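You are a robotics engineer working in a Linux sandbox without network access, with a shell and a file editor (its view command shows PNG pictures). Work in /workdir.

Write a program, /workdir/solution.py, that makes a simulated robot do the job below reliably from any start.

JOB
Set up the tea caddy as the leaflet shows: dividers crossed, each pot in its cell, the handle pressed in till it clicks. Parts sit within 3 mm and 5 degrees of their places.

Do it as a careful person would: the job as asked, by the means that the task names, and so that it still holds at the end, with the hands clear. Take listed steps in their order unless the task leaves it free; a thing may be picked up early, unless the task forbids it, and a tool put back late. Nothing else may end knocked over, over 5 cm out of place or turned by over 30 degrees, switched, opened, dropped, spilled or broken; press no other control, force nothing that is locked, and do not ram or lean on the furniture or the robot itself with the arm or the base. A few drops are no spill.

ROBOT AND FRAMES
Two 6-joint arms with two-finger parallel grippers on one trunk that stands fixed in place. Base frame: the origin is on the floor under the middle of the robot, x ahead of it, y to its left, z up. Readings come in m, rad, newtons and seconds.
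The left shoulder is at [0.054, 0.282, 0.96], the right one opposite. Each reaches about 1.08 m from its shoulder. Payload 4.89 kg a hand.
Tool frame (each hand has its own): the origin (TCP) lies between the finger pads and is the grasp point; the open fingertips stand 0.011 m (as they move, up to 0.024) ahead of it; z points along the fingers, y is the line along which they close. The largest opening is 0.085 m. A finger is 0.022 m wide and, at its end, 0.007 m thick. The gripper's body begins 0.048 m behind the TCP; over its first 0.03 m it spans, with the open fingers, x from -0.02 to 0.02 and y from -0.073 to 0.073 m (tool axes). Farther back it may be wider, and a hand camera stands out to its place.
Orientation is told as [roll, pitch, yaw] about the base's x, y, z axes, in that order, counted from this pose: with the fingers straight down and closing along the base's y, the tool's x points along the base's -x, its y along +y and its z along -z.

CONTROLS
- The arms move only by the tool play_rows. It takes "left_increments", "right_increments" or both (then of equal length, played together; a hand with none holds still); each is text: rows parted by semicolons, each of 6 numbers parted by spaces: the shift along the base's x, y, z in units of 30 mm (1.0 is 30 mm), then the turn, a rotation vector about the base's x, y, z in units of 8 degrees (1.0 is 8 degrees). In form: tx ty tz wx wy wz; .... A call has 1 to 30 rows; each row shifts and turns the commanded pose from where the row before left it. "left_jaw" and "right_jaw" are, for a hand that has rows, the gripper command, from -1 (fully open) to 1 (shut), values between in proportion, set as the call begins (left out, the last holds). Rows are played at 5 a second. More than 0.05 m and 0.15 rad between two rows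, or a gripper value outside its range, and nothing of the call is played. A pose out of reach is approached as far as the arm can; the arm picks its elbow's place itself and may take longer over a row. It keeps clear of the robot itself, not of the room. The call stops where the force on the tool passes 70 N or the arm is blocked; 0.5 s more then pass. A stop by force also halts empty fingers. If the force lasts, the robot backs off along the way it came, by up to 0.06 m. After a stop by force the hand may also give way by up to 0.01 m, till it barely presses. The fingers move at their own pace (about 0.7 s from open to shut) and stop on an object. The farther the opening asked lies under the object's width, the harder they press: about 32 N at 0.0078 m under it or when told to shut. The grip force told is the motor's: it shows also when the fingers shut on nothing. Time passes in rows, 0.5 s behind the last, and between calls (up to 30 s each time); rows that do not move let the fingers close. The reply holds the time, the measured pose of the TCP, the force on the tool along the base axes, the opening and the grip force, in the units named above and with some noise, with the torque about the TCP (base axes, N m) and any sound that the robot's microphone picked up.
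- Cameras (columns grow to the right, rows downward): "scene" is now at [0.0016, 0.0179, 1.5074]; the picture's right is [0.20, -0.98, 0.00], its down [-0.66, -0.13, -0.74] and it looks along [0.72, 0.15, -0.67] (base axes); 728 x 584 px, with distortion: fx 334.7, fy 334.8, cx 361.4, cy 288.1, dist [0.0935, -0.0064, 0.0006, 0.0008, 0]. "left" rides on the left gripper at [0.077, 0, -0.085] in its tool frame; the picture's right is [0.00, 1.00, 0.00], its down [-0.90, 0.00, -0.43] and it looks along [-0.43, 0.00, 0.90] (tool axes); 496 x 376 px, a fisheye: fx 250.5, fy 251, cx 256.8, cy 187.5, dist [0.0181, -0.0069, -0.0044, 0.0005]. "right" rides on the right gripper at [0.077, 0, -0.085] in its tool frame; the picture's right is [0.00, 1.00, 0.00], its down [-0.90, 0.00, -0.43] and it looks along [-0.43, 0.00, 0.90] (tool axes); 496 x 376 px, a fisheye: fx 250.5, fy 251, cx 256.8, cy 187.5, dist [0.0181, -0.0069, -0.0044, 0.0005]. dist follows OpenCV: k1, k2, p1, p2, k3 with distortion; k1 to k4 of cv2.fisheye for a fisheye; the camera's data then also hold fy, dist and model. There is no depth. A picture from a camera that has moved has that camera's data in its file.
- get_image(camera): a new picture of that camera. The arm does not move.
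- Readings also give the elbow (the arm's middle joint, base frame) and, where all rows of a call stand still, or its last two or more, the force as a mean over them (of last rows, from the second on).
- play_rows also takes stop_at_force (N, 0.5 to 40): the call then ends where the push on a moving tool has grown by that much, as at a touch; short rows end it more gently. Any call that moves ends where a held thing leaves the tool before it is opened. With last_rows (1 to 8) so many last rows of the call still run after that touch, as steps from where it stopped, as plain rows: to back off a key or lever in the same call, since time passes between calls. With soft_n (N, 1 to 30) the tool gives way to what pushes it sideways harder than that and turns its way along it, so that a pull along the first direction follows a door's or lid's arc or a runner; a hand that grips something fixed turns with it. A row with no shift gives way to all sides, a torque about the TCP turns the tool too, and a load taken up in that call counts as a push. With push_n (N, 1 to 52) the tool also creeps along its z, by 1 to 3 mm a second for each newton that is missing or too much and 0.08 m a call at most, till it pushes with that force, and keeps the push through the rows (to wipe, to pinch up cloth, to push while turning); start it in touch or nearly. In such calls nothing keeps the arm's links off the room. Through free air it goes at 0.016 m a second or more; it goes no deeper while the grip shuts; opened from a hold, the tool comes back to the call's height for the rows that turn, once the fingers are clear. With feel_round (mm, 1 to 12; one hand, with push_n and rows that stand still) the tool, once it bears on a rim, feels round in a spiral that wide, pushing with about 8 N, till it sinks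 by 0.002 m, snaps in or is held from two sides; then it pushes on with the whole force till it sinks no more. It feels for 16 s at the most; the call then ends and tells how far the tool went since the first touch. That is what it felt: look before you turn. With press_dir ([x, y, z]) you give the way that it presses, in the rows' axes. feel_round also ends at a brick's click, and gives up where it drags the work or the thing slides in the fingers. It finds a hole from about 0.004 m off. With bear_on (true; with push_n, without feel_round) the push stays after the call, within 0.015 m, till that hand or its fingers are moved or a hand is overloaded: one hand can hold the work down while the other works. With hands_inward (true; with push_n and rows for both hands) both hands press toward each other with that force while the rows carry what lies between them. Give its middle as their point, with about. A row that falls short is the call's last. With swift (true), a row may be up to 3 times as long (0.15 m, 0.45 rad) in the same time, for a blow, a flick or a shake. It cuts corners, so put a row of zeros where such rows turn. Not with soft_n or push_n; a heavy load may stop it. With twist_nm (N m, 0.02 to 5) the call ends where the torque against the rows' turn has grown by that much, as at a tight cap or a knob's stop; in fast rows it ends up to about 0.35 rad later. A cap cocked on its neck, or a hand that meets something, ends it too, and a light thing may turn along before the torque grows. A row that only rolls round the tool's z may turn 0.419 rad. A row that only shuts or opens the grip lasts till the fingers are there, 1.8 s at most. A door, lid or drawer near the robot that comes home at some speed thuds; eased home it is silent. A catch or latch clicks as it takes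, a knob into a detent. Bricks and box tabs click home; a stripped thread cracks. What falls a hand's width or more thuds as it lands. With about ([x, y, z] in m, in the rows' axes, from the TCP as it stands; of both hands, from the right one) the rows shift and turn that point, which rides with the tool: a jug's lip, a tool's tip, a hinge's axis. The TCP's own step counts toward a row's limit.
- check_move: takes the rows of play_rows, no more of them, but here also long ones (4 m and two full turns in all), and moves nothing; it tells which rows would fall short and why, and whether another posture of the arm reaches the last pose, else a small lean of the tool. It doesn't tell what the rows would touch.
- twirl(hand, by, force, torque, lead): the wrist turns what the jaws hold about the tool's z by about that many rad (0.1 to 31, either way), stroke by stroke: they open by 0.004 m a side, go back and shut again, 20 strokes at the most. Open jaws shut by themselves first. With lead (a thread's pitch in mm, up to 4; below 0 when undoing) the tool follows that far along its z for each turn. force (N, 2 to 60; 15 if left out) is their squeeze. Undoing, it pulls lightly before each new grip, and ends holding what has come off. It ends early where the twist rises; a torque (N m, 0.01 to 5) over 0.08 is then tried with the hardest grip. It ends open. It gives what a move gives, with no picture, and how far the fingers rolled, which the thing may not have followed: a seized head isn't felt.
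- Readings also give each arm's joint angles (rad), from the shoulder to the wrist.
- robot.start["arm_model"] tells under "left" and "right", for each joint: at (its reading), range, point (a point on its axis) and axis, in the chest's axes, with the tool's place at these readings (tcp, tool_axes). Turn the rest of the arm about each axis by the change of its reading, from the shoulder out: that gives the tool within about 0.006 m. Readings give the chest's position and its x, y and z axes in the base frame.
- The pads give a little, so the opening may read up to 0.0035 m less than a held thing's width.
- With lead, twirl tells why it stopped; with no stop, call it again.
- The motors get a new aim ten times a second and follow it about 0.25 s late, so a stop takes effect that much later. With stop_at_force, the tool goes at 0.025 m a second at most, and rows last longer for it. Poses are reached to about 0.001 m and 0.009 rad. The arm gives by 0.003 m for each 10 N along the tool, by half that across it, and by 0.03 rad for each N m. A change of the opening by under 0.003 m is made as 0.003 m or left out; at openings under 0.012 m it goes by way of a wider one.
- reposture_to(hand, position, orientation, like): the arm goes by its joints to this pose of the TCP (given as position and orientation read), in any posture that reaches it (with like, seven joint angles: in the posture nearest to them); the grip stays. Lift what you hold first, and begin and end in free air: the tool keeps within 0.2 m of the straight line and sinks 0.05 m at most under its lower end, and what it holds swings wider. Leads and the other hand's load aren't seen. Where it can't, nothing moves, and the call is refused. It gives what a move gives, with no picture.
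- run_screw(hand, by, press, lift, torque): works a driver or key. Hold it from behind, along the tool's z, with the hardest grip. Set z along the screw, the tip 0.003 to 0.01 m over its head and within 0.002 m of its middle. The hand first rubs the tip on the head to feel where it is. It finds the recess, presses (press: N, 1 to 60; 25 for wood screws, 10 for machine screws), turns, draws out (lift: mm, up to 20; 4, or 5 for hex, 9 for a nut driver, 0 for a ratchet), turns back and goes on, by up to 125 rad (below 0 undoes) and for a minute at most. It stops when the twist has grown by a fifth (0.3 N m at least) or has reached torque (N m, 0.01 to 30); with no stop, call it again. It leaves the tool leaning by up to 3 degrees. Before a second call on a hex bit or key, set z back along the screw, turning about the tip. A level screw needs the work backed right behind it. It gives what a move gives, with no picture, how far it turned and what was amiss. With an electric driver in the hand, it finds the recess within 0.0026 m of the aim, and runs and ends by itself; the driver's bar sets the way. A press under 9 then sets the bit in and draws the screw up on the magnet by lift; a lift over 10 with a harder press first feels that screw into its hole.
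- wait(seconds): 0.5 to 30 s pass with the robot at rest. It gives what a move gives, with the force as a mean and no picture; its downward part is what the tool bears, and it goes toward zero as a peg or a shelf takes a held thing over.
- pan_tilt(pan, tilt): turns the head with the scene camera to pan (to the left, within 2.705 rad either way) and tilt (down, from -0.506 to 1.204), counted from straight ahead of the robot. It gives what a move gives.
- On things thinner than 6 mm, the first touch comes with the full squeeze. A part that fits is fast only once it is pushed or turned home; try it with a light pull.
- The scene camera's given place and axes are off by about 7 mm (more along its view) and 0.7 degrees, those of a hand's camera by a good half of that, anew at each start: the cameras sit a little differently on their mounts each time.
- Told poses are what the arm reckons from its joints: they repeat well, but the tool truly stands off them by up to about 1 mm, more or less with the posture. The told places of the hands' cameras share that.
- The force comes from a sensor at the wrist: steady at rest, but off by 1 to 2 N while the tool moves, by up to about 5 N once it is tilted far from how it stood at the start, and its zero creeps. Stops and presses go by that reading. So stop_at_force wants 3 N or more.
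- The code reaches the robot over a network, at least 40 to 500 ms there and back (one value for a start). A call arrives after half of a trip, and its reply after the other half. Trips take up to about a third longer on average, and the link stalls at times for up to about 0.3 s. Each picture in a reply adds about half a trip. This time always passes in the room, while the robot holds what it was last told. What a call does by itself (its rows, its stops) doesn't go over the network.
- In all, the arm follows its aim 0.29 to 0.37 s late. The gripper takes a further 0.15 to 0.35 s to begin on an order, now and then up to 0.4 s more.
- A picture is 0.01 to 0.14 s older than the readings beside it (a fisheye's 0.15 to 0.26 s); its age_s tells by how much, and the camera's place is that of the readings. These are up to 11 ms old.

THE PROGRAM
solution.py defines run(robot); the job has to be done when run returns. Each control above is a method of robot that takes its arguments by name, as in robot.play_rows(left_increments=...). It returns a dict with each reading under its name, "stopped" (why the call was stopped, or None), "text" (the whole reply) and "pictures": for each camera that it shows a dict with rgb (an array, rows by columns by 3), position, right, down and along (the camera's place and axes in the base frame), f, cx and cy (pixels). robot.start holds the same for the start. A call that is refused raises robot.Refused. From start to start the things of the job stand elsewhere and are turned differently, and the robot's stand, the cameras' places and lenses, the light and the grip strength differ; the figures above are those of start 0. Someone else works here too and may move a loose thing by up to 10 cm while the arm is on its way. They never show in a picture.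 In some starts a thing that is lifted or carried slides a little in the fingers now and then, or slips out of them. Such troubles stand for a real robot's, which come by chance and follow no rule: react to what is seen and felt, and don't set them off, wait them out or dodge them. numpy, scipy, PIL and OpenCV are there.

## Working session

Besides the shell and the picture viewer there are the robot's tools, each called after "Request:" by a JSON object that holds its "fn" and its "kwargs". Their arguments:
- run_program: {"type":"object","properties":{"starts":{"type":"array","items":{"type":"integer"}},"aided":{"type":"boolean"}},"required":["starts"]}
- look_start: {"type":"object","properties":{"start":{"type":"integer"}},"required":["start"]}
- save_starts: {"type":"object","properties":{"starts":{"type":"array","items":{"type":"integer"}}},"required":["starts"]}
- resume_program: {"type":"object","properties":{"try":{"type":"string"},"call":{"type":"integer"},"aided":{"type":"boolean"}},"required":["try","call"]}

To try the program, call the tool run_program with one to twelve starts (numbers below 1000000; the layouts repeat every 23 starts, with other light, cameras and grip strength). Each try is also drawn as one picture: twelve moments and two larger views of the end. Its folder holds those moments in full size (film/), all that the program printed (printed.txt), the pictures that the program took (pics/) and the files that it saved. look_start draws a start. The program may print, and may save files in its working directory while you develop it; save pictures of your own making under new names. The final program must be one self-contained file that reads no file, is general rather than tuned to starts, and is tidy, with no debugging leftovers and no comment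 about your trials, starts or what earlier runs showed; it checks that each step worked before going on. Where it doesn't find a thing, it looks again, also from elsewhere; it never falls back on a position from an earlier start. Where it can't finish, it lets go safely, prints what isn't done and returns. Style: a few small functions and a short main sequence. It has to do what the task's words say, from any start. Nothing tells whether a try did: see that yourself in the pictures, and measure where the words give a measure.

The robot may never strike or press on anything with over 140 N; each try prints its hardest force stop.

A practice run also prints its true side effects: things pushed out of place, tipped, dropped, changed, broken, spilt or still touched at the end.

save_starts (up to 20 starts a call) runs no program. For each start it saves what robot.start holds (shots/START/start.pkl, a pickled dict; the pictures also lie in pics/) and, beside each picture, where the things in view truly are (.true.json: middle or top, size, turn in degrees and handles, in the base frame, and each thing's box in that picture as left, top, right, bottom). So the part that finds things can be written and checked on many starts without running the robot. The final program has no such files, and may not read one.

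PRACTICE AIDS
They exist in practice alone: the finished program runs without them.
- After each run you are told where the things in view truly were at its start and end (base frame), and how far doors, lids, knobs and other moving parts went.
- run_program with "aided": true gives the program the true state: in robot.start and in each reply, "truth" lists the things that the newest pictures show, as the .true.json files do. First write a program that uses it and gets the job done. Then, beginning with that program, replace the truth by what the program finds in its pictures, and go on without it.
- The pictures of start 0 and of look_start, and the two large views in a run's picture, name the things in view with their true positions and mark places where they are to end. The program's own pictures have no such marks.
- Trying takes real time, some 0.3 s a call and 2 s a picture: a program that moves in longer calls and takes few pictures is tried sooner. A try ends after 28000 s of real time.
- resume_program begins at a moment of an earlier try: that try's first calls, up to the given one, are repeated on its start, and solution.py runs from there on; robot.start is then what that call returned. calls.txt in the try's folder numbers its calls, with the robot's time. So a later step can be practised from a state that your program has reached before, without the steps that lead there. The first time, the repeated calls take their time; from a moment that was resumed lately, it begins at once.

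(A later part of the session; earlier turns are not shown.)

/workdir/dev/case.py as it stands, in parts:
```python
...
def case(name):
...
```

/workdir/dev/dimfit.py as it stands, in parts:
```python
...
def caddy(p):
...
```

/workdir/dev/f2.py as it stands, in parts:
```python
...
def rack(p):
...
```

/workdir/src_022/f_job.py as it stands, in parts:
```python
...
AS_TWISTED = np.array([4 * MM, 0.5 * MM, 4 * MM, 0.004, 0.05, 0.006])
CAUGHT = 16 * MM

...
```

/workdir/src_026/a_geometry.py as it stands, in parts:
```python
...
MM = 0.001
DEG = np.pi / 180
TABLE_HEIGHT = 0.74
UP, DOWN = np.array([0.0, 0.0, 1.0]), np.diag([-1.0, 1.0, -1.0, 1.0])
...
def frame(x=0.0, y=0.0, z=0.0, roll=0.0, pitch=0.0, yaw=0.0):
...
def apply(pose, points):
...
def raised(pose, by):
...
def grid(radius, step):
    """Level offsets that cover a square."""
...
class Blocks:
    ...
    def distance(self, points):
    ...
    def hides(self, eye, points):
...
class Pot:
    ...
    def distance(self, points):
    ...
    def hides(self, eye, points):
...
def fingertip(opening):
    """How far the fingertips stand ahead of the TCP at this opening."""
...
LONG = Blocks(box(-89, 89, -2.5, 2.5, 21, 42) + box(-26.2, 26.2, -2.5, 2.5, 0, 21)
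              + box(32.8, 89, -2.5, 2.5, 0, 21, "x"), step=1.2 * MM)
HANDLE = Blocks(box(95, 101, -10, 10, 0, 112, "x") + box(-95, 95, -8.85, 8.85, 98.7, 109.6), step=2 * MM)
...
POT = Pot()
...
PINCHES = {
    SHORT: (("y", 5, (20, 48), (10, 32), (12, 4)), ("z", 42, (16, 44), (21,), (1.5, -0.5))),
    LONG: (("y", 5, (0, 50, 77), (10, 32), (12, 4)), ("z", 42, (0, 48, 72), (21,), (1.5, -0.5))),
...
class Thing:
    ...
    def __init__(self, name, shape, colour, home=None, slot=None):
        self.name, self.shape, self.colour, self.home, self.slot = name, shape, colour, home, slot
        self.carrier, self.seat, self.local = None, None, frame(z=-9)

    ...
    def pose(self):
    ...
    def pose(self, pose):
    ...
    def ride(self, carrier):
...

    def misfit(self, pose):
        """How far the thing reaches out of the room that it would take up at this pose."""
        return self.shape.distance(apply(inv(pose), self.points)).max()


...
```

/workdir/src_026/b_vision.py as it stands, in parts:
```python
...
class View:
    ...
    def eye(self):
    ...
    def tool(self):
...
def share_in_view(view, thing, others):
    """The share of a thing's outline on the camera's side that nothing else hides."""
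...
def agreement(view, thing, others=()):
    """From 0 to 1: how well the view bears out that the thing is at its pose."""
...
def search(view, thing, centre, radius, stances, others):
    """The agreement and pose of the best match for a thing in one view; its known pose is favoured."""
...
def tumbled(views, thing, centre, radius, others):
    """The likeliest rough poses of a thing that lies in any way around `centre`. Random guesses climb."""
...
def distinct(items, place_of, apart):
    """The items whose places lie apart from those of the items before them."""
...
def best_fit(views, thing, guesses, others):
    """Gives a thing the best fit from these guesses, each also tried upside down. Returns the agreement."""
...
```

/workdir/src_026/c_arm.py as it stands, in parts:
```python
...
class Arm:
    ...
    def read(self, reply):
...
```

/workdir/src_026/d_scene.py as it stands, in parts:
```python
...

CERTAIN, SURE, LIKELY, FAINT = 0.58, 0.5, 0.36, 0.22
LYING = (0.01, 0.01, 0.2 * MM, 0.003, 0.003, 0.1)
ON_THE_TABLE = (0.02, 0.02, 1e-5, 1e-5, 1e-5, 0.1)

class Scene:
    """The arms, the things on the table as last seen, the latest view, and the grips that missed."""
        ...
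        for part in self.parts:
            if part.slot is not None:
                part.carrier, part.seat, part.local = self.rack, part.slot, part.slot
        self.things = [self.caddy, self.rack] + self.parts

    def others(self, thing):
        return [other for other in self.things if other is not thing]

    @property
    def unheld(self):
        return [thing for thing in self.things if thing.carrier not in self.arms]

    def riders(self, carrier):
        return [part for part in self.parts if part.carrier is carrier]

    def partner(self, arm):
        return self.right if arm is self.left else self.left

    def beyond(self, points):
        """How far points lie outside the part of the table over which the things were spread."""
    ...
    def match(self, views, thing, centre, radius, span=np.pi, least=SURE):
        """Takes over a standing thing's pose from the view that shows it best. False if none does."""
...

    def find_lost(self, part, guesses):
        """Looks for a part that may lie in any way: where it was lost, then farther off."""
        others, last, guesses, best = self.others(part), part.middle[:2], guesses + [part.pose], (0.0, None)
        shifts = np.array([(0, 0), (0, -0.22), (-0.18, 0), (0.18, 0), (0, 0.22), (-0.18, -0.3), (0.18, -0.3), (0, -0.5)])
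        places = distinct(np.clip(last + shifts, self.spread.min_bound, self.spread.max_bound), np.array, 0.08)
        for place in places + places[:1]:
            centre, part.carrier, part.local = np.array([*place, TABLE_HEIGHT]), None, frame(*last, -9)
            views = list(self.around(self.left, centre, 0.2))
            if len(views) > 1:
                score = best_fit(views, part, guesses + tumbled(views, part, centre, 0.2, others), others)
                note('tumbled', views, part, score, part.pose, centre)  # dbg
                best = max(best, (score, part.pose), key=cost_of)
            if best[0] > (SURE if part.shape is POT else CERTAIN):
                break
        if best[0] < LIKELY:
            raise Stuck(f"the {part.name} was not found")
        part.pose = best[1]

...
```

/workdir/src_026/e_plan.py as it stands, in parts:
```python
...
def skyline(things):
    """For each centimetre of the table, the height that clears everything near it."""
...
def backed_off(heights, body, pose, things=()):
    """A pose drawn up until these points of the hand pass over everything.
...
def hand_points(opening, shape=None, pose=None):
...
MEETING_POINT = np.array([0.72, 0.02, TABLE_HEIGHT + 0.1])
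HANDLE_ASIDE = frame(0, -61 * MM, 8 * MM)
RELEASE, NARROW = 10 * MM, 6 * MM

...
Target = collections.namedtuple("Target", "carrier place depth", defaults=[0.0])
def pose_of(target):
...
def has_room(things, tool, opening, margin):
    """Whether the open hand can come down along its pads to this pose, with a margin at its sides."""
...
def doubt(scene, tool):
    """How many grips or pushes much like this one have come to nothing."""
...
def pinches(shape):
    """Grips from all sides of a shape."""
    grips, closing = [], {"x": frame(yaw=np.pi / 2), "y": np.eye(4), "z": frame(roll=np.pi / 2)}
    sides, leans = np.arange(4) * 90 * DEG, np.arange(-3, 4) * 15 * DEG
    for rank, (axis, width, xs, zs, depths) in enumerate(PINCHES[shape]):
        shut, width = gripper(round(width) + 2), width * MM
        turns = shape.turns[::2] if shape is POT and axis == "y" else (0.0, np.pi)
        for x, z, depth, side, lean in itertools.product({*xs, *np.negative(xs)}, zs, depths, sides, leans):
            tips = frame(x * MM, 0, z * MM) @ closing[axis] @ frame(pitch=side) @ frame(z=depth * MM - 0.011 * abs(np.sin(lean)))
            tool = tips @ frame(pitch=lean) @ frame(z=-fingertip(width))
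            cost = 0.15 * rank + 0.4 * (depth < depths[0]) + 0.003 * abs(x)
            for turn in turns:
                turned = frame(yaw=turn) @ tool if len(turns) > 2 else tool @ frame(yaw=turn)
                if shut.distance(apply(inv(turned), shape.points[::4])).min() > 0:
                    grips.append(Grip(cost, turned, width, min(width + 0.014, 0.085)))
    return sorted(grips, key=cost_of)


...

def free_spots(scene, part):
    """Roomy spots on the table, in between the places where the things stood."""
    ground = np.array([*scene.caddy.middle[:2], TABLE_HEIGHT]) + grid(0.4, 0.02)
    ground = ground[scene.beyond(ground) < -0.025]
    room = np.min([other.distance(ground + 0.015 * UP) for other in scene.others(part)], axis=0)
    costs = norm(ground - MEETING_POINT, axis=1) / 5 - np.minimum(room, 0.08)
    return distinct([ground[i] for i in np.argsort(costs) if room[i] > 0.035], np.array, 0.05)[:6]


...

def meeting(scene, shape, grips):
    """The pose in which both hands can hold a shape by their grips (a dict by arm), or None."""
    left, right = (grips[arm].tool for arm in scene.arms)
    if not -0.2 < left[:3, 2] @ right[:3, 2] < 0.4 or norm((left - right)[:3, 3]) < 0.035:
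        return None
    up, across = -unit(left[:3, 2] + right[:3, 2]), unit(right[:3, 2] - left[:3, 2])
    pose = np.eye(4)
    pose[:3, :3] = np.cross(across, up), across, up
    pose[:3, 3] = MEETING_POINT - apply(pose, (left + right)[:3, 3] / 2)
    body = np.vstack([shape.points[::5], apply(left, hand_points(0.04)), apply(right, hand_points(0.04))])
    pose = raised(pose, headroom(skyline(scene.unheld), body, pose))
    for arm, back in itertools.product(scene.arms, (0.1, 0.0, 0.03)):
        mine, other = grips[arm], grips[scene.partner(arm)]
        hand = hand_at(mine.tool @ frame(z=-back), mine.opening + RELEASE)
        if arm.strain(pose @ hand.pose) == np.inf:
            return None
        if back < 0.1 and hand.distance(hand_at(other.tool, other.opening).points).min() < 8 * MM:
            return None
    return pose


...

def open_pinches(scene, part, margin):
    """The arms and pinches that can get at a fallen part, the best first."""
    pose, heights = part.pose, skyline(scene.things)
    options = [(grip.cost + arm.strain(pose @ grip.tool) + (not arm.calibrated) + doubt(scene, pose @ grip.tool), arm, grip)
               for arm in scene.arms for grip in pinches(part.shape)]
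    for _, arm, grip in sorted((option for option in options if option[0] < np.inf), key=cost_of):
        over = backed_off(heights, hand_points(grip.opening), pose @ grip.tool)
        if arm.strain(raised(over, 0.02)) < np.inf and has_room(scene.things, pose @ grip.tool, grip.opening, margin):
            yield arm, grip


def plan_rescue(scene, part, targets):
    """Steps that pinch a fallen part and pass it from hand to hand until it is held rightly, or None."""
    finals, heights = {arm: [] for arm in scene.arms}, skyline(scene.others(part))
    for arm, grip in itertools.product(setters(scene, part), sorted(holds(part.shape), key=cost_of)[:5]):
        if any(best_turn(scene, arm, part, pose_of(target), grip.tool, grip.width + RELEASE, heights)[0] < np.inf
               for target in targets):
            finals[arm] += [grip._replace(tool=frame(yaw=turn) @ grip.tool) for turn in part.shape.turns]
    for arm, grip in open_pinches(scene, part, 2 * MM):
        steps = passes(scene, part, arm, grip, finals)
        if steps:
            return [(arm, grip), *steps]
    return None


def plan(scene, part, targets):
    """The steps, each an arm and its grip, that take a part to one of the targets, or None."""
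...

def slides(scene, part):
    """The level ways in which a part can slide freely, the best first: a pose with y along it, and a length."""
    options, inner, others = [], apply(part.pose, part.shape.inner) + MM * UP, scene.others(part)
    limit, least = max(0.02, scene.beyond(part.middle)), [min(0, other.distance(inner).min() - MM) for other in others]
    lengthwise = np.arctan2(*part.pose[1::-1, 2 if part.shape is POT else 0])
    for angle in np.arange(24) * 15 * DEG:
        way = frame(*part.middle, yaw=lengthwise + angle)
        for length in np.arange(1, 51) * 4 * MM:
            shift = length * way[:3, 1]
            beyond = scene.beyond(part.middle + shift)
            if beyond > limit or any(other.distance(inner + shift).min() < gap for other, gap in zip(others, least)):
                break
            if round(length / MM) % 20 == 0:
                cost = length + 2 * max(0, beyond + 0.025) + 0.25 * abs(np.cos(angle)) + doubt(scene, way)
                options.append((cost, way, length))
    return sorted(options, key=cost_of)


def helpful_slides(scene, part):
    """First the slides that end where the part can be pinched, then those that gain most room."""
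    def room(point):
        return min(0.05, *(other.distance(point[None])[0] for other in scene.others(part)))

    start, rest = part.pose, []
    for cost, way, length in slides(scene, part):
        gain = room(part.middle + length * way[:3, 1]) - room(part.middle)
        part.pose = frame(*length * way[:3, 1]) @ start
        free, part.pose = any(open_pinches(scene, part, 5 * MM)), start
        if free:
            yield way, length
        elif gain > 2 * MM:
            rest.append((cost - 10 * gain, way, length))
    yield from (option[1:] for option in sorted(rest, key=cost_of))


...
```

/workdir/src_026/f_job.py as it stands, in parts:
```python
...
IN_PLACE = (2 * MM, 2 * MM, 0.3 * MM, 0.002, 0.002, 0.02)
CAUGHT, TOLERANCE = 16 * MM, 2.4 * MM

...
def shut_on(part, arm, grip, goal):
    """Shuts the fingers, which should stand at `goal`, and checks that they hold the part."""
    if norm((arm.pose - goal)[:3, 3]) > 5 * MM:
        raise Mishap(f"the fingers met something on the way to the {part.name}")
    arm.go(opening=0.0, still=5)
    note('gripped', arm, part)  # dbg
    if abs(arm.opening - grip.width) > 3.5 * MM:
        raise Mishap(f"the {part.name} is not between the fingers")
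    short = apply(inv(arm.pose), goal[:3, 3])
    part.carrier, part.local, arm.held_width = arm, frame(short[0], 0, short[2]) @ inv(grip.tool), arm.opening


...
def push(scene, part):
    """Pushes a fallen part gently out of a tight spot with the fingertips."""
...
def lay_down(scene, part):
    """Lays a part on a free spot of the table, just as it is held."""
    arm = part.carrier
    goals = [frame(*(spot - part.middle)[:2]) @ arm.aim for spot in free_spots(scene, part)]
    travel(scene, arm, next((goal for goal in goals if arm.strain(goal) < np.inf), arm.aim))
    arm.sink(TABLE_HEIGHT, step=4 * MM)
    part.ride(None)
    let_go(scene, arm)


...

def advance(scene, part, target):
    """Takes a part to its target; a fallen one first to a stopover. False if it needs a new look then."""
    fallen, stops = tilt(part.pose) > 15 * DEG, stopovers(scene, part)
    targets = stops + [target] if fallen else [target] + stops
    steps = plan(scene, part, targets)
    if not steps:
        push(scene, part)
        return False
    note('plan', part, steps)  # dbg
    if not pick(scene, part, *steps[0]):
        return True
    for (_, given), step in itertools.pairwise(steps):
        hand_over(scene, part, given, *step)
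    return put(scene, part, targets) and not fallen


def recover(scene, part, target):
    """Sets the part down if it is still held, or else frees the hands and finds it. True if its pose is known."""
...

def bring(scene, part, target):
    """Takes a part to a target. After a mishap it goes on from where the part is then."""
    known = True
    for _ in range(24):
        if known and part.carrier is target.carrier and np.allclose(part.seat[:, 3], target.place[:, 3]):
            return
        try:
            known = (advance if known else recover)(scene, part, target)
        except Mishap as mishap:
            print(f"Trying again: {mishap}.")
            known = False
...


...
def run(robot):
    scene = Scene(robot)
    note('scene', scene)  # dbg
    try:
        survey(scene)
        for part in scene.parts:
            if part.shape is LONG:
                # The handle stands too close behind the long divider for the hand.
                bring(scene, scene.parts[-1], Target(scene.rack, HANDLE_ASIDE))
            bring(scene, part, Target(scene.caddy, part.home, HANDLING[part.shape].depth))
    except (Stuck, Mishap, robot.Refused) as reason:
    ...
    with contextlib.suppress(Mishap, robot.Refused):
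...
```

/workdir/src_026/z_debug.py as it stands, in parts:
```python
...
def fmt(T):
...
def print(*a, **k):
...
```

View /workdir/view/cases.png

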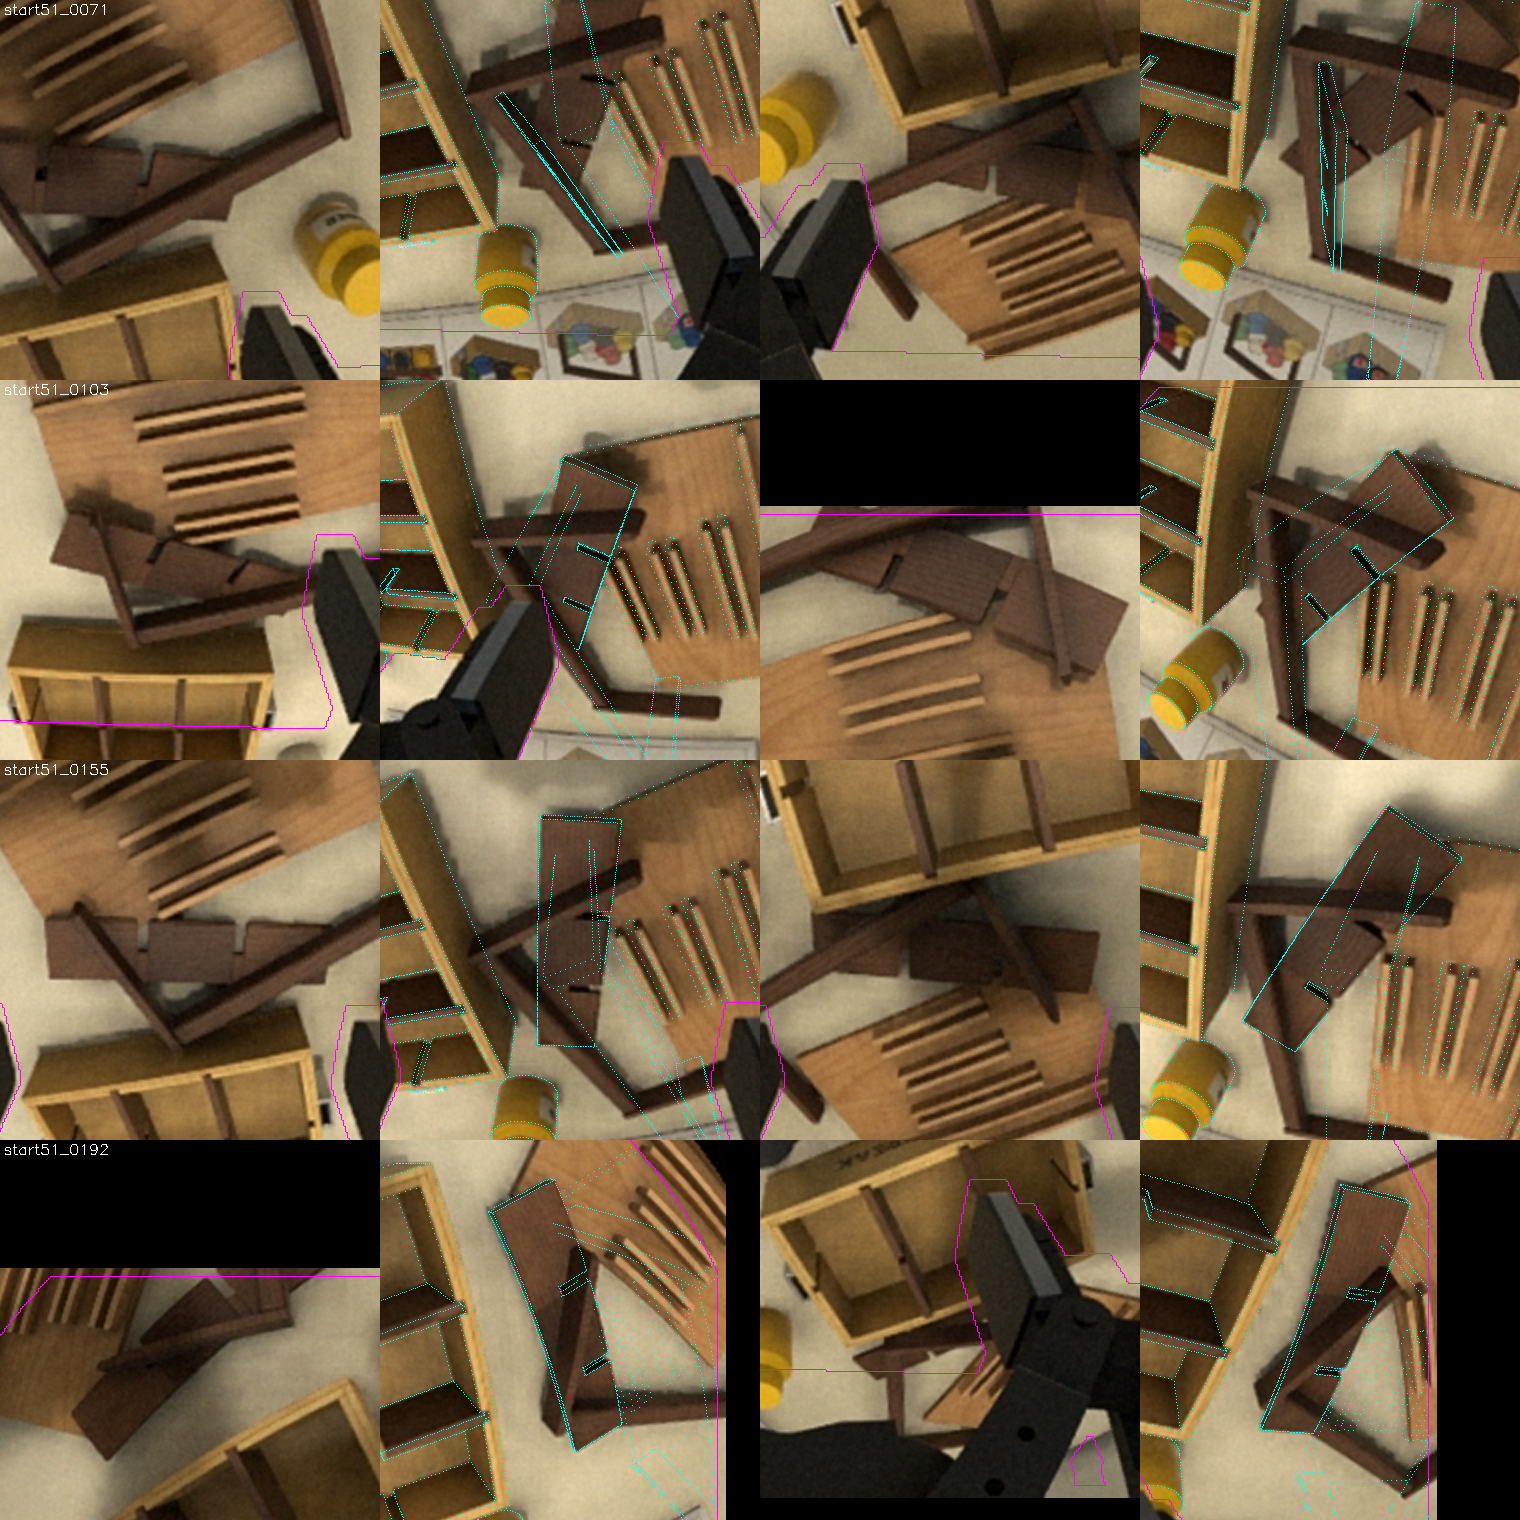

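```bash
cd /workdir && cat > dev/edge.py <<'EOF'
from core import *
import re,glob
for f in sorted(glob.glob('/workdir/runs/0[12]*/debug.txt')):
    if f.split('/')[3]<'016': continue
    L=open(f).read().split('\n'); pose=None
    for i,l in enumerate(L):
        m=re.search(r'TUMBLED (.*?) [\d.]+ \((.*?)\)',l)
        if m: v=[float(x) for x in m[2].replace('|','').split()]; pose=frame(*np.array(v[:3])*MM,*np.array(v[3:])*DEG)
        m=re.search(r"PLAN (.*divider) \('(\w+) cost \S+ w 42', '\((.*?)\)'",l)
        if m:
            v=[float(x) for x in m[3].replace('|','').split()]; tool=frame(*np.array(v[:3])*MM,*np.array(v[3:])*DEG)@DOWN
            tip=apply(tool,np.array([[s*0.011,0,fingertip(0.042)] for s in(-1,1)]))
            sign=np.sign(tool[1,2]); depth=(tip[:,1]*sign).max()
            lean=np.degrees(np.arccos(abs(tool[1,2])))
            c=tip.mean(0); under=apply(pose,[[c[0],0,0],[c[0],0,0.042]])[:,2]-TABLE_HEIGHT
            res='?'
            for k in L[i+1:i+60]:
                g=re.search(r'gripped .* w (\S+)|PRINT (.*)|PLAN',k)
                if g: res=g[0][-30:]; break
            nxt=next((k for k in L[i+1:] if re.search('PRINT|PLAN',k)),'')
            print(f.split('/')[3],l.split()[0],m[1][:6],m[2],'x %.0f lean %.0f depth %.1f'%(c[0]*1e3,lean,depth*1e3),'edges z',np.round(under*1e3),res[-8:], '|',nxt[-35:] if 'PRINT' in nxt else '')
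EOF
cd dev && python edge.py
```

```text
017_start15 [45 second left x 17 lean 30 depth 7.2 edges z [27. 33.] r w 42.1 | 
018_start17 [280 long d left x 0 lean 0 depth 2.0 edges z [25. 29.] r w 42.2 | 
018_start20 [51 second left x -15 lean 15 depth 4.8 edges z [39. 61.] divider. | he way to the second short divider.
018_start20 [68 second left x 15 lean 15 depth 4.8 edges z [39. 61.] divider. | he way to the second short divider.
018_start20 [85 second left x -15 lean 15 depth 4.8 edges z [39. 61.] divider. | he way to the second short divider.
018_start20 [102 second left x -16 lean 15 depth 1.9 edges z [39. 62.] divider. | he way to the second short divider.
018_start20 [119 second left x -15 lean 15 depth 4.8 edges z [39. 61.] divider. | he way to the second short divider.
018_start20 [135 second left x 16 lean 15 depth 1.9 edges z [39. 61.] r w 42.0 | second short divider did not go in.
018_start20 [410 long d left x 0 lean 0 depth 2.0 edges z [54. 55.] r w 42.0 | 
018_start21 [203 long d left x 0 lean 0 depth 2.0 edges z [53. 54.] r w 42.0 | 
019_start10 [65 second left x -44 lean 0 depth 1.5 edges z [21. 22.] r w 42.0 | 
019_start10 [274 long d left x 0 lean 0 depth 1.5 edges z [21. 22.] r w 42.0 | 
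019_start17 [84 second left x -44 lean 0 depth 1.5 edges z [1. 2.] r w 42.2 | 
019_start19 [134 long d left x 0 lean 30 depth 1.5 edges z [38. 45.] r w 42.0 | 
019_start3 [67 second left x -16 lean 0 depth 1.5 edges z [53. 54.] r w 42.0 | 
019_start3 [181 long d left x -48 lean 0 depth 1.5 edges z [21. 23.] r w 42.0 | 
020_start17 [106 second left x 44 lean 15 depth 1.5 edges z [28. 46.] er w 0.0 | divider is not between the fingers.
021_start17 [64 second left x 44 lean 15 depth 1.5 edges z [3. 6.] r w 42.2 |  Traceback (most recent call last):
022_start4 [48 second left x 16 lean 0 depth 1.5 edges z [22. 21.] r w 42.0 | 
022_start7 [62 first  left x 44 lean 30 depth 1.5 edges z [3. 2.] er w 0.0 | divider is not between the fingers.
022_start7 [80 first  left x 44 lean 0 depth 1.5 edges z [2. 3.] r w 41.9 | 
022_start7 [242 second left x 16 lean 0 depth 1.5 edges z [2. 3.] r w 41.9 | 
023_start24 [47 second left x 16 lean 0 depth 1.5 edges z [1. 2.] r w 42.0 | 
023_start28 [61 first  left x 16 lean 0 depth 1.5 edges z [1. 3.] r w 41.9 | he first short divider slipped out.
023_start28 [101 first  left x -44 lean 15 depth 1.5 edges z [17. 22.] r w 41.9 | 
024_start37 [28 first  left x 16 lean 30 depth 1.5 edges z [46. 44.] r w 42.1 | 
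025_start37 [17 second left x 44 lean 30 depth 1.5 edges z [ 7. 31.] r w 42.1 | 
027_start47 [61 second left x -44 lean 30 depth -0.5 edges z [ 9. 26.] er w 0.0 | divider is not between the fingers.
027_start47 [78 second left x -44 lean 15 depth 1.5 edges z [ 9. 14.] er w 0.0 | divider is not between the fingers.
027_start47 [128 second left x 44 lean 0 depth 1.5 edges z [ 5. 11.] er w 0.0 | divider is not between the fingers.
027_start51 [103 long d left x -72 lean 30 depth 1.5 edges z [32. 29.] er w 0.0 | divider is not between the fingers.
027_start51 [121 long d left x -72 lean 45 depth 1.5 edges z [14. 12.] divider. | ing on the way to the long divider.
027_start51 [138 long d left x -72 lean 45 depth 1.5 edges z [14. 13.] divider. | ing on the way to the long divider.
027_start51 [155 long d right x -48 lean 45 depth 1.5 edges z [11. 12.] er w 6.8 | divider is not between the fingers.
027_start51 [366 long d left x 72 lean 30 depth 1.5 edges z [13. 13.] r w 42.0 | divider is not between the fingers.
```

```bash
cd /workdir/dev && python t9.py 027_start47_0203 | tail -n +2; python t9.py 027_start47_0146 | tail -n +2;  python t9.py 027_start47_0096 | tail -n +2; python t9.py 027_start47_0045 | tail -n +2; python t6.py 027_start47_0045 027_start47_0096 027_start47_0146 027_start47_0203
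```

```text
left 1136 in reach 46 min stretch 0.356
 over ok 46 room 0
right 1136 in reach 0 min stretch 0.938
 over ok 0 room 0
0 19
left 1136 in reach 52 min stretch 0.381
 over ok 50 room 0
right 1136 in reach 0 min stretch 0.921
 over ok 0 room 0
0 39
left 1136 in reach 48 min stretch 0.374
 over ok 48 room 0
right 1136 in reach 0 min stretch 0.874
 over ok 0 room 0
0 46
left 1136 in reach 54 min stretch 0.431
 over ok 52 room 0
right 1136 in reach 0 min stretch 0.812
 over ok 0 room 0
0 109
027_start47_0045 second short divider tilt 65 z 28 plaus 1.00 left DRAG [-71.   8.   0.] lean 0 7.3s
027_start47_0096 second short divider tilt 82 z 19 plaus 1.00 left DRAG [-29.  11.  -0.] lean 0 1.8s
027_start47_0146 second short divider tilt 84 z 15 plaus 1.00 left DRAG [-42.  28.  -0.] lean 0 2.3s
027_start47_0203 second short divider tilt 88 z 10 plaus 1.00 STUCK 10.0s
```

View /workdir/view/cases.png

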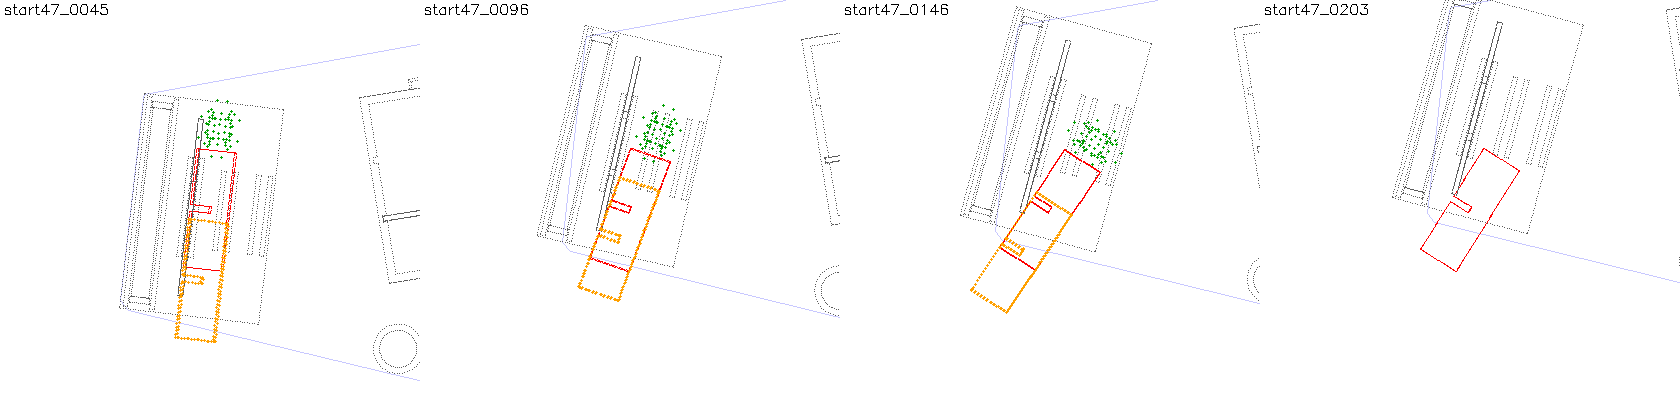

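```bash
cd /workdir/dev && ls ../cases | wc -l; cat > u1.py <<'EOF'
from case import *
import glob
allv=[]
for f in sorted(glob.glob('/workdir/cases/*.pkl')):
    n=f.split('/')[-1][:-4]
    try: sc,part,views,d=case(n)
    except Exception as e: print(n,'ERR',e); continue
    part.local=frame(z=-9); out=[]
    for p in sc.parts:
        if p is part or p.carrier is sc.caddy or p.pose[2,3]<0: continue
        o=sc.others(p)
        s=[agreement(v,p,o) for v in views if share_in_view(v,p,o)>0.6]
        if len(s)>1:
            allv.append(max(s))
            if max(s)<0.42: out.append('%s %s'%(p.name,np.round(s,2)))
    if out: print(n,part.name,'|',*out,flush=True)
print(len(allv),np.percentile(allv,[5,10,25,50]))
EOF
timeout 550 python u1.py
```

```text
124
018_start17_0050 second short divider | first short divider [0.34 0.34 0.41]
018_start17_0070 handle | first short divider [0.37 0.31 0.3  0.37]
018_start19_0050 second short divider | long divider [0.26 0.39 0.39 0.24]
019_start17_0150 second short divider | long divider [0.31 0.24 0.38 0.28]
019_start17_0166 second short divider | long divider [0.23 0.29 0.2 ]
023_start30_0152 long divider | handle [0.19 0.17 0.14]
024_start37_0028 first short divider | ginger pot [0.19 0.4  0.25]
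027_start47_0045 second short divider | long divider [0.28 0.23 0.35 0.33]
027_start47_0061 second short divider | long divider [0.25 0.3  0.23 0.32]
027_start47_0078 second short divider | long divider [0.18 0.26 0.21 0.26] handle [0.1  0.11]
027_start47_0096 second short divider | handle [0.13 0.09]
027_start47_0112 second short divider | handle [0.19 0.22 0.07]
027_start47_0128 second short divider | handle [0.12 0.21 0.09]
027_start47_0146 second short divider | handle [0.15 0.2  0.11]
027_start47_0163 second short divider | handle [0.29 0.27 0.1 ]
027_start47_0179 second short divider | handle [0.08 0.26 0.1 ]
027_start47_0203 second short divider | handle [0.25 0.24 0.12]
027_start51_0071 long divider | handle [0.04 0.23 0.09]
027_start51_0087 long divider | handle [0.08 0.13]
027_start51_0095 long divider | handle [0.05 0.08 0.14]
027_start51_0103 long divider | handle [0.07 0.05 0.06 0.08]
027_start51_0121 long divider | handle [0.07 0.08 0.13 0.12]
027_start51_0138 long divider | handle [0.08 0.08 0.23 0.12]
027_start51_0155 long divider | handle [0.06 0.07 0.24 0.11]
027_start51_0184 long divider | handle [0.02 0.07 0.07 0.07]
027_start51_0192 long divider | handle [0.11 0.02]
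027_start51_0200 long divider | handle [0.03 0.09]
027_start51_0208 long divider | handle [0.04 0.03 0.11]
027_start51_0216 long divider | handle [0.04 0.08 0.04]
027_start51_0234 long divider | handle [0.04 0.04 0.09]
027_start51_0250 long divider | handle [0.04 0.02 0.1  0.  ]
027_start51_0258 long divider | handle [0.07 0.04 0.07]
027_start51_0276 long divider | handle [0.04 0.07 0.08]
027_start51_0284 long divider | handle [0.08 0.09]
027_start51_0292 long divider | handle [0.01 0.08]
027_start51_0310 long divider | handle [0.03 0.04 0.04 0.07]
027_start51_0326 long divider | handle [0.05 0.02 0.08 0.  ]
027_start51_0334 long divider | handle [0.09 0.07 0.08]
027_start51_0342 long divider | handle [0.03 0.05 0.08]
027_start51_0358 long divider | handle [0.02 0.09]
456 [0.20134633 0.51555856 0.63848589 0.6937937 ]
```

```bash
cd /workdir && python - <<'EOF'
import re
def sub(f,a,b,n=1):
    s=open(f).read(); assert s.count(a)>=1,(f,a); open(f,'w').write(s.replace(a,b) if n==0 else s.replace(a,b,n))
A,D,E,F='src/a_geometry.py','src/d_scene.py','src/e_plan.py','src/f_job.py'
sub(A,'(21,), (1.5, -0.5))),','(21,), (7, 4.5, 1.5, -0.5))),',0)
sub(A,"self.carrier, self.seat, self.local = None, None, frame(z=-9)","self.carrier, self.seat, self.local = None, np.eye(4), frame(z=-9)")
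sub(A,'''    @property
    def points(self):
        return apply(self.pose, self.shape.points[::1''','''    @contextlib.contextmanager
    def supposed(self, pose):
        """Gives the thing another pose for a while."""
        known, self.pose = self.local, pose
        yield
        self.local = known

    @property
    def points(self):
        return apply(self.pose, self.shape.points[::1''')
sub(A,'''    def misfit(self, pose):''','''    def covers(self, other):
        return self.hides(other.middle + 100 * UP, apply(other.pose, other.shape.inner)).sum() > 2

    def misfit(self, pose):''')
sub(E,"cost = 0.15 * rank + 0.4 * (depth < depths[0]) + 0.003 * abs(x)","cost = 0.15 * rank + 0.4 * depths.index(depth) * (1 + abs(np.sin(lean))) + 0.003 * abs(x)")
s=open(E).read()
a=s.index('def free_spots'); b=s.index('def meeting')
s=s[:a]+'''def free_spots(scene, part, pose):
    """Copies of a pose that put a part on roomy spots of the table, in between the places where the things stood."""
    spots = np.array([*scene.caddy.middle[:2], 0]) + grid(0.4, 0.02)
    middle = apply(pose, part.shape.middle) * [1, 1, 0]
    footprint = apply(pose, part.shape.points[::len(part.shape.points) // 24]) * [1, 1, 0] - middle
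    spots = spots[scene.beyond(spots[:, None] + footprint).max(1) < 0]
    ground = (spots[:, None] + footprint + (TABLE_HEIGHT + 0.008) * UP).reshape(-1, 3)
    room = np.min([other.distance(ground) for other in scene.others(part)], axis=0).reshape(-1, len(footprint)).min(1)
    costs = norm((spots - MEETING_POINT)[:, :2], axis=1) / 5 - np.minimum(room, 0.055)
    spots = distinct([spots[i] for i in np.argsort(costs) if room[i] > 0.01], np.array, 0.05)
    return [frame(*spot - middle) @ pose for spot in spots[:6]]


def stopovers(scene, part):
    """Targets where a part can wait: free slots of the rack, and free spots of the table if it stands by itself."""
    slots = {POT: [], HANDLE: [HANDLE_ASIDE, part.slot]}.get(part.shape, [part.slot, scene.parts[1].slot])
    taken, targets = [rider.local[1, 3] for rider in scene.riders(scene.rack) if rider is not part], []
    for slot in slots:
        with part.supposed(scene.rack.pose @ slot):
            gap = min(part.gap(other) for other in scene.unheld if other not in (part, scene.rack))
        if gap > 5 * MM and all(abs(slot[1, 3] - y) > 0.02 for y in taken):
            targets.append(Target(scene.rack, slot))
    for yaw in {POT: [0], HANDLE: [0, 45, 90, 135]}.get(part.shape, []):
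        targets += [Target(None, pose) for pose in free_spots(scene, part, frame(z=TABLE_HEIGHT, yaw=yaw * DEG))]
    return targets


'''+s[b:]
a=s.index('def open_pinches'); b=s.index('def plan_rescue')
s=s[:a]+'''def open_pinches(scene, part, margins):
    """The arms and pinches that can get at a fallen part with one of these margins, the best first."""
    pose, heights, options = part.pose, skyline(scene.things), []
    for arm, grip in itertools.product(scene.arms, pinches(part.shape)):
        strain, misses = arm.strain(pose @ grip.tool), doubt(scene, pose @ grip.tool)
        if strain < np.inf and misses < 2:
            cost = grip.cost + strain + misses + (not arm.calibrated)
            options += [(cost - margin / 0.01, arm, grip, margin) for margin in margins]
    for _, arm, grip, margin in sorted(options, key=cost_of):
        over = backed_off(heights, hand_points(grip.opening), pose @ grip.tool)
        if arm.strain(raised(over, 0.02)) < np.inf and has_room(scene.things, pose @ grip.tool, grip.opening, margin):
            yield arm, grip


'''+s[b:]
s=s.replace("open_pinches(scene, part, 2 * MM)","open_pinches(scene, part, (AMPLE, 2 * MM))")
s=s.replace("RELEASE, NARROW = 10 * MM, 6 * MM","RELEASE, NARROW, AMPLE = 10 * MM, 6 * MM, 5 * MM")
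s=s.replace('''    start, rest = part.pose, []
''','''    rest = []
''')
s=s.replace('''        part.pose = frame(*length * way[:3, 1]) @ start
        free, part.pose = any(open_pinches(scene, part, 5 * MM)), start
''','''        with part.supposed(frame(*length * way[:3, 1]) @ part.pose):
            free = any(open_pinches(scene, part, [AMPLE]))
''')
s=s.replace('''def slides(scene, part):''','''def hindrance(scene, part, waiting, cramped):
    """Another part that covers a part or keeps the fingers from a cramped one, with a target far from it."""
    def room(target):
        with other.supposed(pose_of(target)):
            return min(0.1, part.gap(other))

    movable = [other for other in scene.parts if other not in (part, *waiting) and other.carrier is not scene.caddy]
    for other in sorted(movable, key=lambda other: (not other.covers(part), part.gap(other))):
        if other.covers(part) or cramped and part.gap(other) < 0.08:
            for target in sorted(stopovers(scene, other), key=room, reverse=True)[:3]:
                with other.supposed(pose_of(target)):
                    free = any(open_pinches(scene, part, [AMPLE]))
                if other.covers(part) or free and plan(scene, other, [target]):
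                    return other, target
    return None


def slides(scene, part):''')
open(E,'w').write(s)

sub(F,'''    goals = [frame(*(spot - part.middle)[:2]) @ arm.aim for spot in free_spots(scene, part)]
''','''    goals = [pose @ inv(part.local) for pose in free_spots(scene, part, arm.aim @ part.local)]
''')
sub(F,"norm((arm.pose - goal)[:3, 3]) > 5 * MM","norm((arm.pose - goal)[:3, 3]) > 8 * MM")
sub(F,'''def advance(scene, part, target):''','''def advance(scene, part, target, waiting):''')
sub(F,'''    if not steps:
        push(scene, part)
        return False
''','''    aside = hindrance(scene, part, waiting, not steps)
    if aside:
        note('say', 'DRAG ASIDE', aside[0].name, fmt(pose_of(aside[1])))  # dbg
        bring(scene, *aside, (part, *waiting))
        return False
    if not steps:
        push(scene, part)
        return False
''')
sub(F,'''def bring(scene, part, target):
    """Takes a part to a target. After a mishap it goes on from where the part is then."""''','''def bring(scene, part, target, waiting=()):
    """Takes a part to a target, while other parts may wait for that. After a mishap it goes on from there."""''')
sub(F,"known = (advance if known else recover)(scene, part, target)","known = advance(scene, part, target, waiting) if known else recover(scene, part, target)")
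sub(F,'''            if part.shape is LONG:
                # The handle stands too close behind the long divider for the hand.
                bring(scene, scene.parts[-1], Target(scene.rack, HANDLE_ASIDE))
''','''            if part.shape is LONG and part.gap(handle) < 0.045:
                # The handle stands too close behind the long divider for the hand.
                bring(scene, handle, Target(scene.rack, HANDLE_ASIDE))
''')
sub(F,'''    scene = Scene(robot)
''','''    scene = Scene(robot)
    handle = scene.parts[-1]
''')
sub(D,'''    def find_lost(self, part, guesses):''','''    def take_stock(self, views):
        """Finds anew the parts that these views don't show where they stood."""
        for part in reversed(self.parts):
            known, others = part.pose, self.others(part)
            scores = [agreement(view, part, others) for view in views if share_in_view(view, part, others) > 0.6]
            if part.carrier is not self.caddy and len(scores) > 1 and max(scores) < LIKELY:
                score = best_fit(views, part, [known] + tumbled(views, part, part.middle, 0.15, others), others)
                note('say', 'STOCK', part.name, np.round(scores, 2), '%.2f' % score, fmt(part.pose), '%.1f' % (part.misfit(known) / MM))  # dbg
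                if score > SURE and part.misfit(known) > 2 * TOLERANCE:
                    part.ride(None)
                    self.match(views, self.rack, self.rack.middle, 0.05, 40 * DEG)
                else:
                    part.pose = known

    def find_lost(self, part, guesses):''')
sub(D,'''            if len(views) > 1:
                score =''','''            if len(views) > 1:
                self.take_stock(views)
                score =''')
sub(F,"CAUGHT, TOLERANCE = 16 * MM, 2.4 * MM","CAUGHT = 16 * MM")
sub(D,"CERTAIN, SURE, LIKELY, FAINT = 0.58, 0.5, 0.36, 0.22\n","CERTAIN, SURE, LIKELY, FAINT = 0.58, 0.5, 0.36, 0.22\nTOLERANCE = 2.4 * MM\n")
EOF
cat dev/core.py; cd dev; cat > u2.py <<'EOF'
from case import *
def note(kind,*a):
    if kind=='say': print('   ',*a)
import core; core.note=note
for n in sys.argv[1:]:
    sc,part,views,d=case(n); part.local=frame(z=-9); t0=time.time(); print(n,part.name,flush=True)
    sc.take_stock(views)
    o=sc.others(part)
    s=best_fit(views,part,tumbled(views,part,d['centre'],0.2,o),o)
    print('    found %.2f'%s,np.round(part.middle*1e3),'was %.2f'%d['score'],np.round(apply(d['pose'],part.shape.middle)*1e3),'%.0fs'%(time.time()-t0),flush=True)
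EOF
(timeout 500 python u2.py 018_start19_0050 019_start17_0166 023_start30_0152 027_start47_0045 027_start47_0061 027_start47_0078 027_start47_0203 > /tmp/a.txt 2>&1 & timeout 500 python u2.py 027_start51_0071 027_start51_0087 027_start51_0103 027_start51_0155 027_start51_0184 027_start51_0234 027_start51_0310 > /tmp/b.txt 2>&1; wait); cat /tmp/a.txt /tmp/b.txt
```

```text
import glob
for _f in sorted(glob.glob('/workdir/src/[a-y]_*.py')): exec(compile(open(_f).read(),_f,'exec'))
class FakeArm:
    def __init__(s,read,h,pic,correction=None):
        s.opening=read[h+'_width']; s.correction=np.eye(4) if correction is None else correction
        T=frame(*read[h+'_position'],*read[h+'_orientation'])@DOWN
        s.mount=inv(T)@View(pic).told
def overlay(view,things,sc=3,gain=1.3):
    im=cv2.resize(np.clip(view.rgb*gain,0,255).astype(np.uint8),None,fx=sc,fy=sc,interpolation=cv2.INTER_CUBIC)
    m=cv2.resize(view.free.astype(np.uint8),None,fx=sc,fy=sc,interpolation=cv2.INTER_NEAREST)
    cv2.drawContours(im,cv2.findContours(m,cv2.RETR_LIST,cv2.CHAIN_APPROX_NONE)[0],-1,(255,0,255),1)
    for t in things:
        if t.pose is None: continue
        for q in visible_outline(view,t.shape,t.pose,[o for o in things if o is not t and o.pose is not None])[1]:
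            x,y=np.round((q+0.5)*sc-0.5).astype(int); im[max(y,0):y+1+(sc>2),max(x,0):x+1+(sc>2)]=(0,255,255)
    return im
def note(*a): pass
import pickle,json,time,sys
def truth(s):
    tr={}
    for c in('scene','left','right'):
        for t in json.load(open(f'/workdir/shots/{s}/pics/000_{c}.true.json'))['things']: tr[t['name']]=t
    return tr
def true_scene(s):
    class R: start=pickle.load(open(f'/workdir/shots/{s}/start.pkl','rb'))
    sc=Scene(R); tr=truth(s)
    P=lambda n: frame(*tr[n]['centre'][:2],.74,yaw=tr[n]['yaw']*DEG)
    sc.caddy.pose=P('tea caddy'); sc.rack.pose=P('caddy handle')@frame(y=-0.051)
    assert norm(sc.parts[-1].pose[:2,3]-tr['caddy handle']['centre'][:2])<0.004
    for p in sc.parts:
        if p.shape is POT: p.pose=P(p.name)@frame(yaw=-tr[p.name]['yaw']*DEG)
    return sc
018_start19_0050 second short divider
    found 0.82 [856. 312. 769.] was 0.82 [856. 312. 769.] 17s
019_start17_0166 second short divider
Traceback (most recent call last):
  File "/workdir/dev/u2.py", line 7, in <module>
    sc.take_stock(views)
    ~~~~~~~~~~~~~^^^^^^^
  File "/workdir/src/d_scene.py", line 116, in take_stock
    note('say', 'STOCK', part.name, np.round(scores, 2), '%.2f' % score, fmt(part.pose), '%.1f' % (part.misfit(known) / MM))  # dbg
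                                                                         ^^^
NameError: name 'fmt' is not defined. Did you mean: 'fit'?
027_start51_0071 long divider
Traceback (most recent call last):
  File "/workdir/dev/u2.py", line 7, in <module>
    sc.take_stock(views)
    ~~~~~~~~~~~~~^^^^^^^
  File "/workdir/src/d_scene.py", line 116, in take_stock
    note('say', 'STOCK', part.name, np.round(scores, 2), '%.2f' % score, fmt(part.pose), '%.1f' % (part.misfit(known) / MM))  # dbg
                                                                         ^^^
NameError: name 'fmt' is not defined. Did you mean: 'fit'?
```

```bash
cd /workdir/dev; cat >> core.py <<'EOF'
def fmt(T):
    return '(%.1f %.1f %.1f | %.1f %.1f %.1f)' % (*T[:3, 3] * 1e3, *Rotation.from_matrix(T[:3, :3]).as_euler('xyz', degrees=True))
EOF
(timeout 550 python u2.py 019_start17_0166 023_start30_0152 027_start47_0045 027_start47_0061 027_start47_0078 027_start47_0203 > /tmp/a.txt 2>&1 & timeout 550 python u2.py 027_start51_0071 027_start51_0087 027_start51_0103 027_start51_0155 027_start51_0184 027_start51_0234 027_start51_0310 > /tmp/b.txt 2>&1; wait); cat /tmp/a.txt /tmp/b.txt
```

```text
019_start17_0166 second short divider
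    STOCK long divider [0.23 0.29 0.2 ] 0.58 (788.9 360.2 749.9 | 21.8 -2.9 -14.7) 25.1
    STOCK second short divider [0. 0. 0.] 0.06 (134.7 131.4 725.8 | 73.0 -8.1 71.6) 9709.0
    found 0.75 [778. 320. 767.] was 0.74 [778. 320. 767.] 54s
023_start30_0152 long divider
    STOCK handle [0.19 0.17 0.14] 0.71 (791.7 326.3 767.4 | 99.3 0.1 -0.5) 107.0
    STOCK long divider [0.36 0.   0.  ] 0.10 (-1.0 3.1 -9000.0 | 0.8 0.2 17.0) 28.9
    found 0.67 [831. 128. 773.] was 0.72 [831. 138. 771.] 55s
027_start47_0045 second short divider
    STOCK long divider [0.28 0.23 0.35 0.33] 0.59 (802.8 407.6 749.1 | -17.6 -0.4 173.5) 19.4
    found 0.78 [799. 369. 767.] was 0.74 [799. 369. 768.] 37s
027_start47_0061 second short divider
    STOCK long divider [0.25 0.3  0.23 0.32] 0.54 (765.5 392.3 777.4 | 113.6 -9.3 -4.7) 50.3
    STOCK second short divider [0.17 0.   0.  ] 0.21 (-11.3 -140.8 -8948.5 | 178.9 -0.2 -6.5) 148.3
    found 0.66 [831. 388. 768.] was 0.70 [736. 375. 763.] 53s
027_start47_0078 second short divider
    STOCK handle [0.1  0.11] 0.70 (809.1 433.7 750.3 | -19.2 -0.0 -9.8) 34.3
    STOCK second short divider [0. 0.] 0.01 (63.2 42.7 760.4 | 27.8 12.1 -121.6) 9768.5
    found 0.69 [737. 384. 759.] was 0.67 [737. 384. 759.] 52s
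027_start47_0203 second short divider
    STOCK handle [0.25 0.24 0.12] 0.68 (824.0 445.6 750.1 | -18.1 -0.1 -14.8) 32.7
    STOCK second short divider [0. 0. 0.] 0.05 (192.5 140.8 751.3 | -62.1 -12.7 -67.4) 9745.7
    found 0.67 [711. 416. 750.] was 0.67 [711. 416. 750.] 52s
027_start51_0071 long divider
    STOCK handle [0.04 0.23 0.09] 0.71 (823.2 298.2 778.3 | 100.3 5.5 9.7) 108.9
    found 0.70 [783. 223. 759.] was 0.57 [834. 209. 779.] 44s
027_start51_0087 long divider
    STOCK handle [0.08 0.13] 0.73 (823.5 299.4 777.8 | 99.9 5.5 9.7) 108.0
    STOCK long divider [0. 0. 0.] 0.13 (159.4 154.4 735.7 | -61.4 2.0 -93.6) 9722.5
    found 0.62 [783. 224. 758.] was 0.50 [802. 328. 769.] 53s
027_start51_0103 long divider
    STOCK handle [0.07 0.05 0.06 0.08] 0.69 (824.6 298.3 778.3 | 99.9 5.4 9.6) 107.0
    STOCK long divider [0.   0.01] 0.09 (155.2 21.7 727.2 | -67.2 11.4 -115.7) 9722.0
    found 0.69 [785. 223. 758.] was 0.63 [785. 223. 759.] 53s
027_start51_0155 long divider
    STOCK handle [0.06 0.07 0.24 0.11] 0.69 (826.8 291.9 760.8 | 93.3 3.3 15.1) 114.1
    found 0.74 [786. 213. 748.] was 0.63 [786. 213. 748.] 43s
027_start51_0184 long divider
    STOCK handle [0.02 0.07 0.07 0.07] 0.69 (772.9 324.4 758.5 | 92.7 2.3 66.4) 166.0
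    found 0.73 [786. 221. 747.] was 0.56 [707. 352. 769.] 42s
027_start51_0234 long divider
    STOCK handle [0.04 0.04 0.09] 0.72 (773.8 325.1 758.4 | 92.3 2.2 66.2) 165.7
    STOCK long divider [0.08 0.   0.  ] 0.21 (91.4 -124.6 -8999.2 | 0.2 -0.0 37.2) 178.0
    found 0.78 [787. 223. 748.] was 0.70 [860. 281. 767.] 57s
027_start51_0310 long divider
    STOCK handle [0.03 0.04 0.04 0.07] 0.64 (763.1 338.6 759.8 | 93.3 2.3 65.2) 181.3
    STOCK long divider [0.01 0.   0.  ] 0.06 (152.1 110.7 795.3 | -130.1 -17.1 41.9) 9783.1
    found 0.77 [772. 232. 749.] was 0.71 [848. 293. 767.] 41s
```

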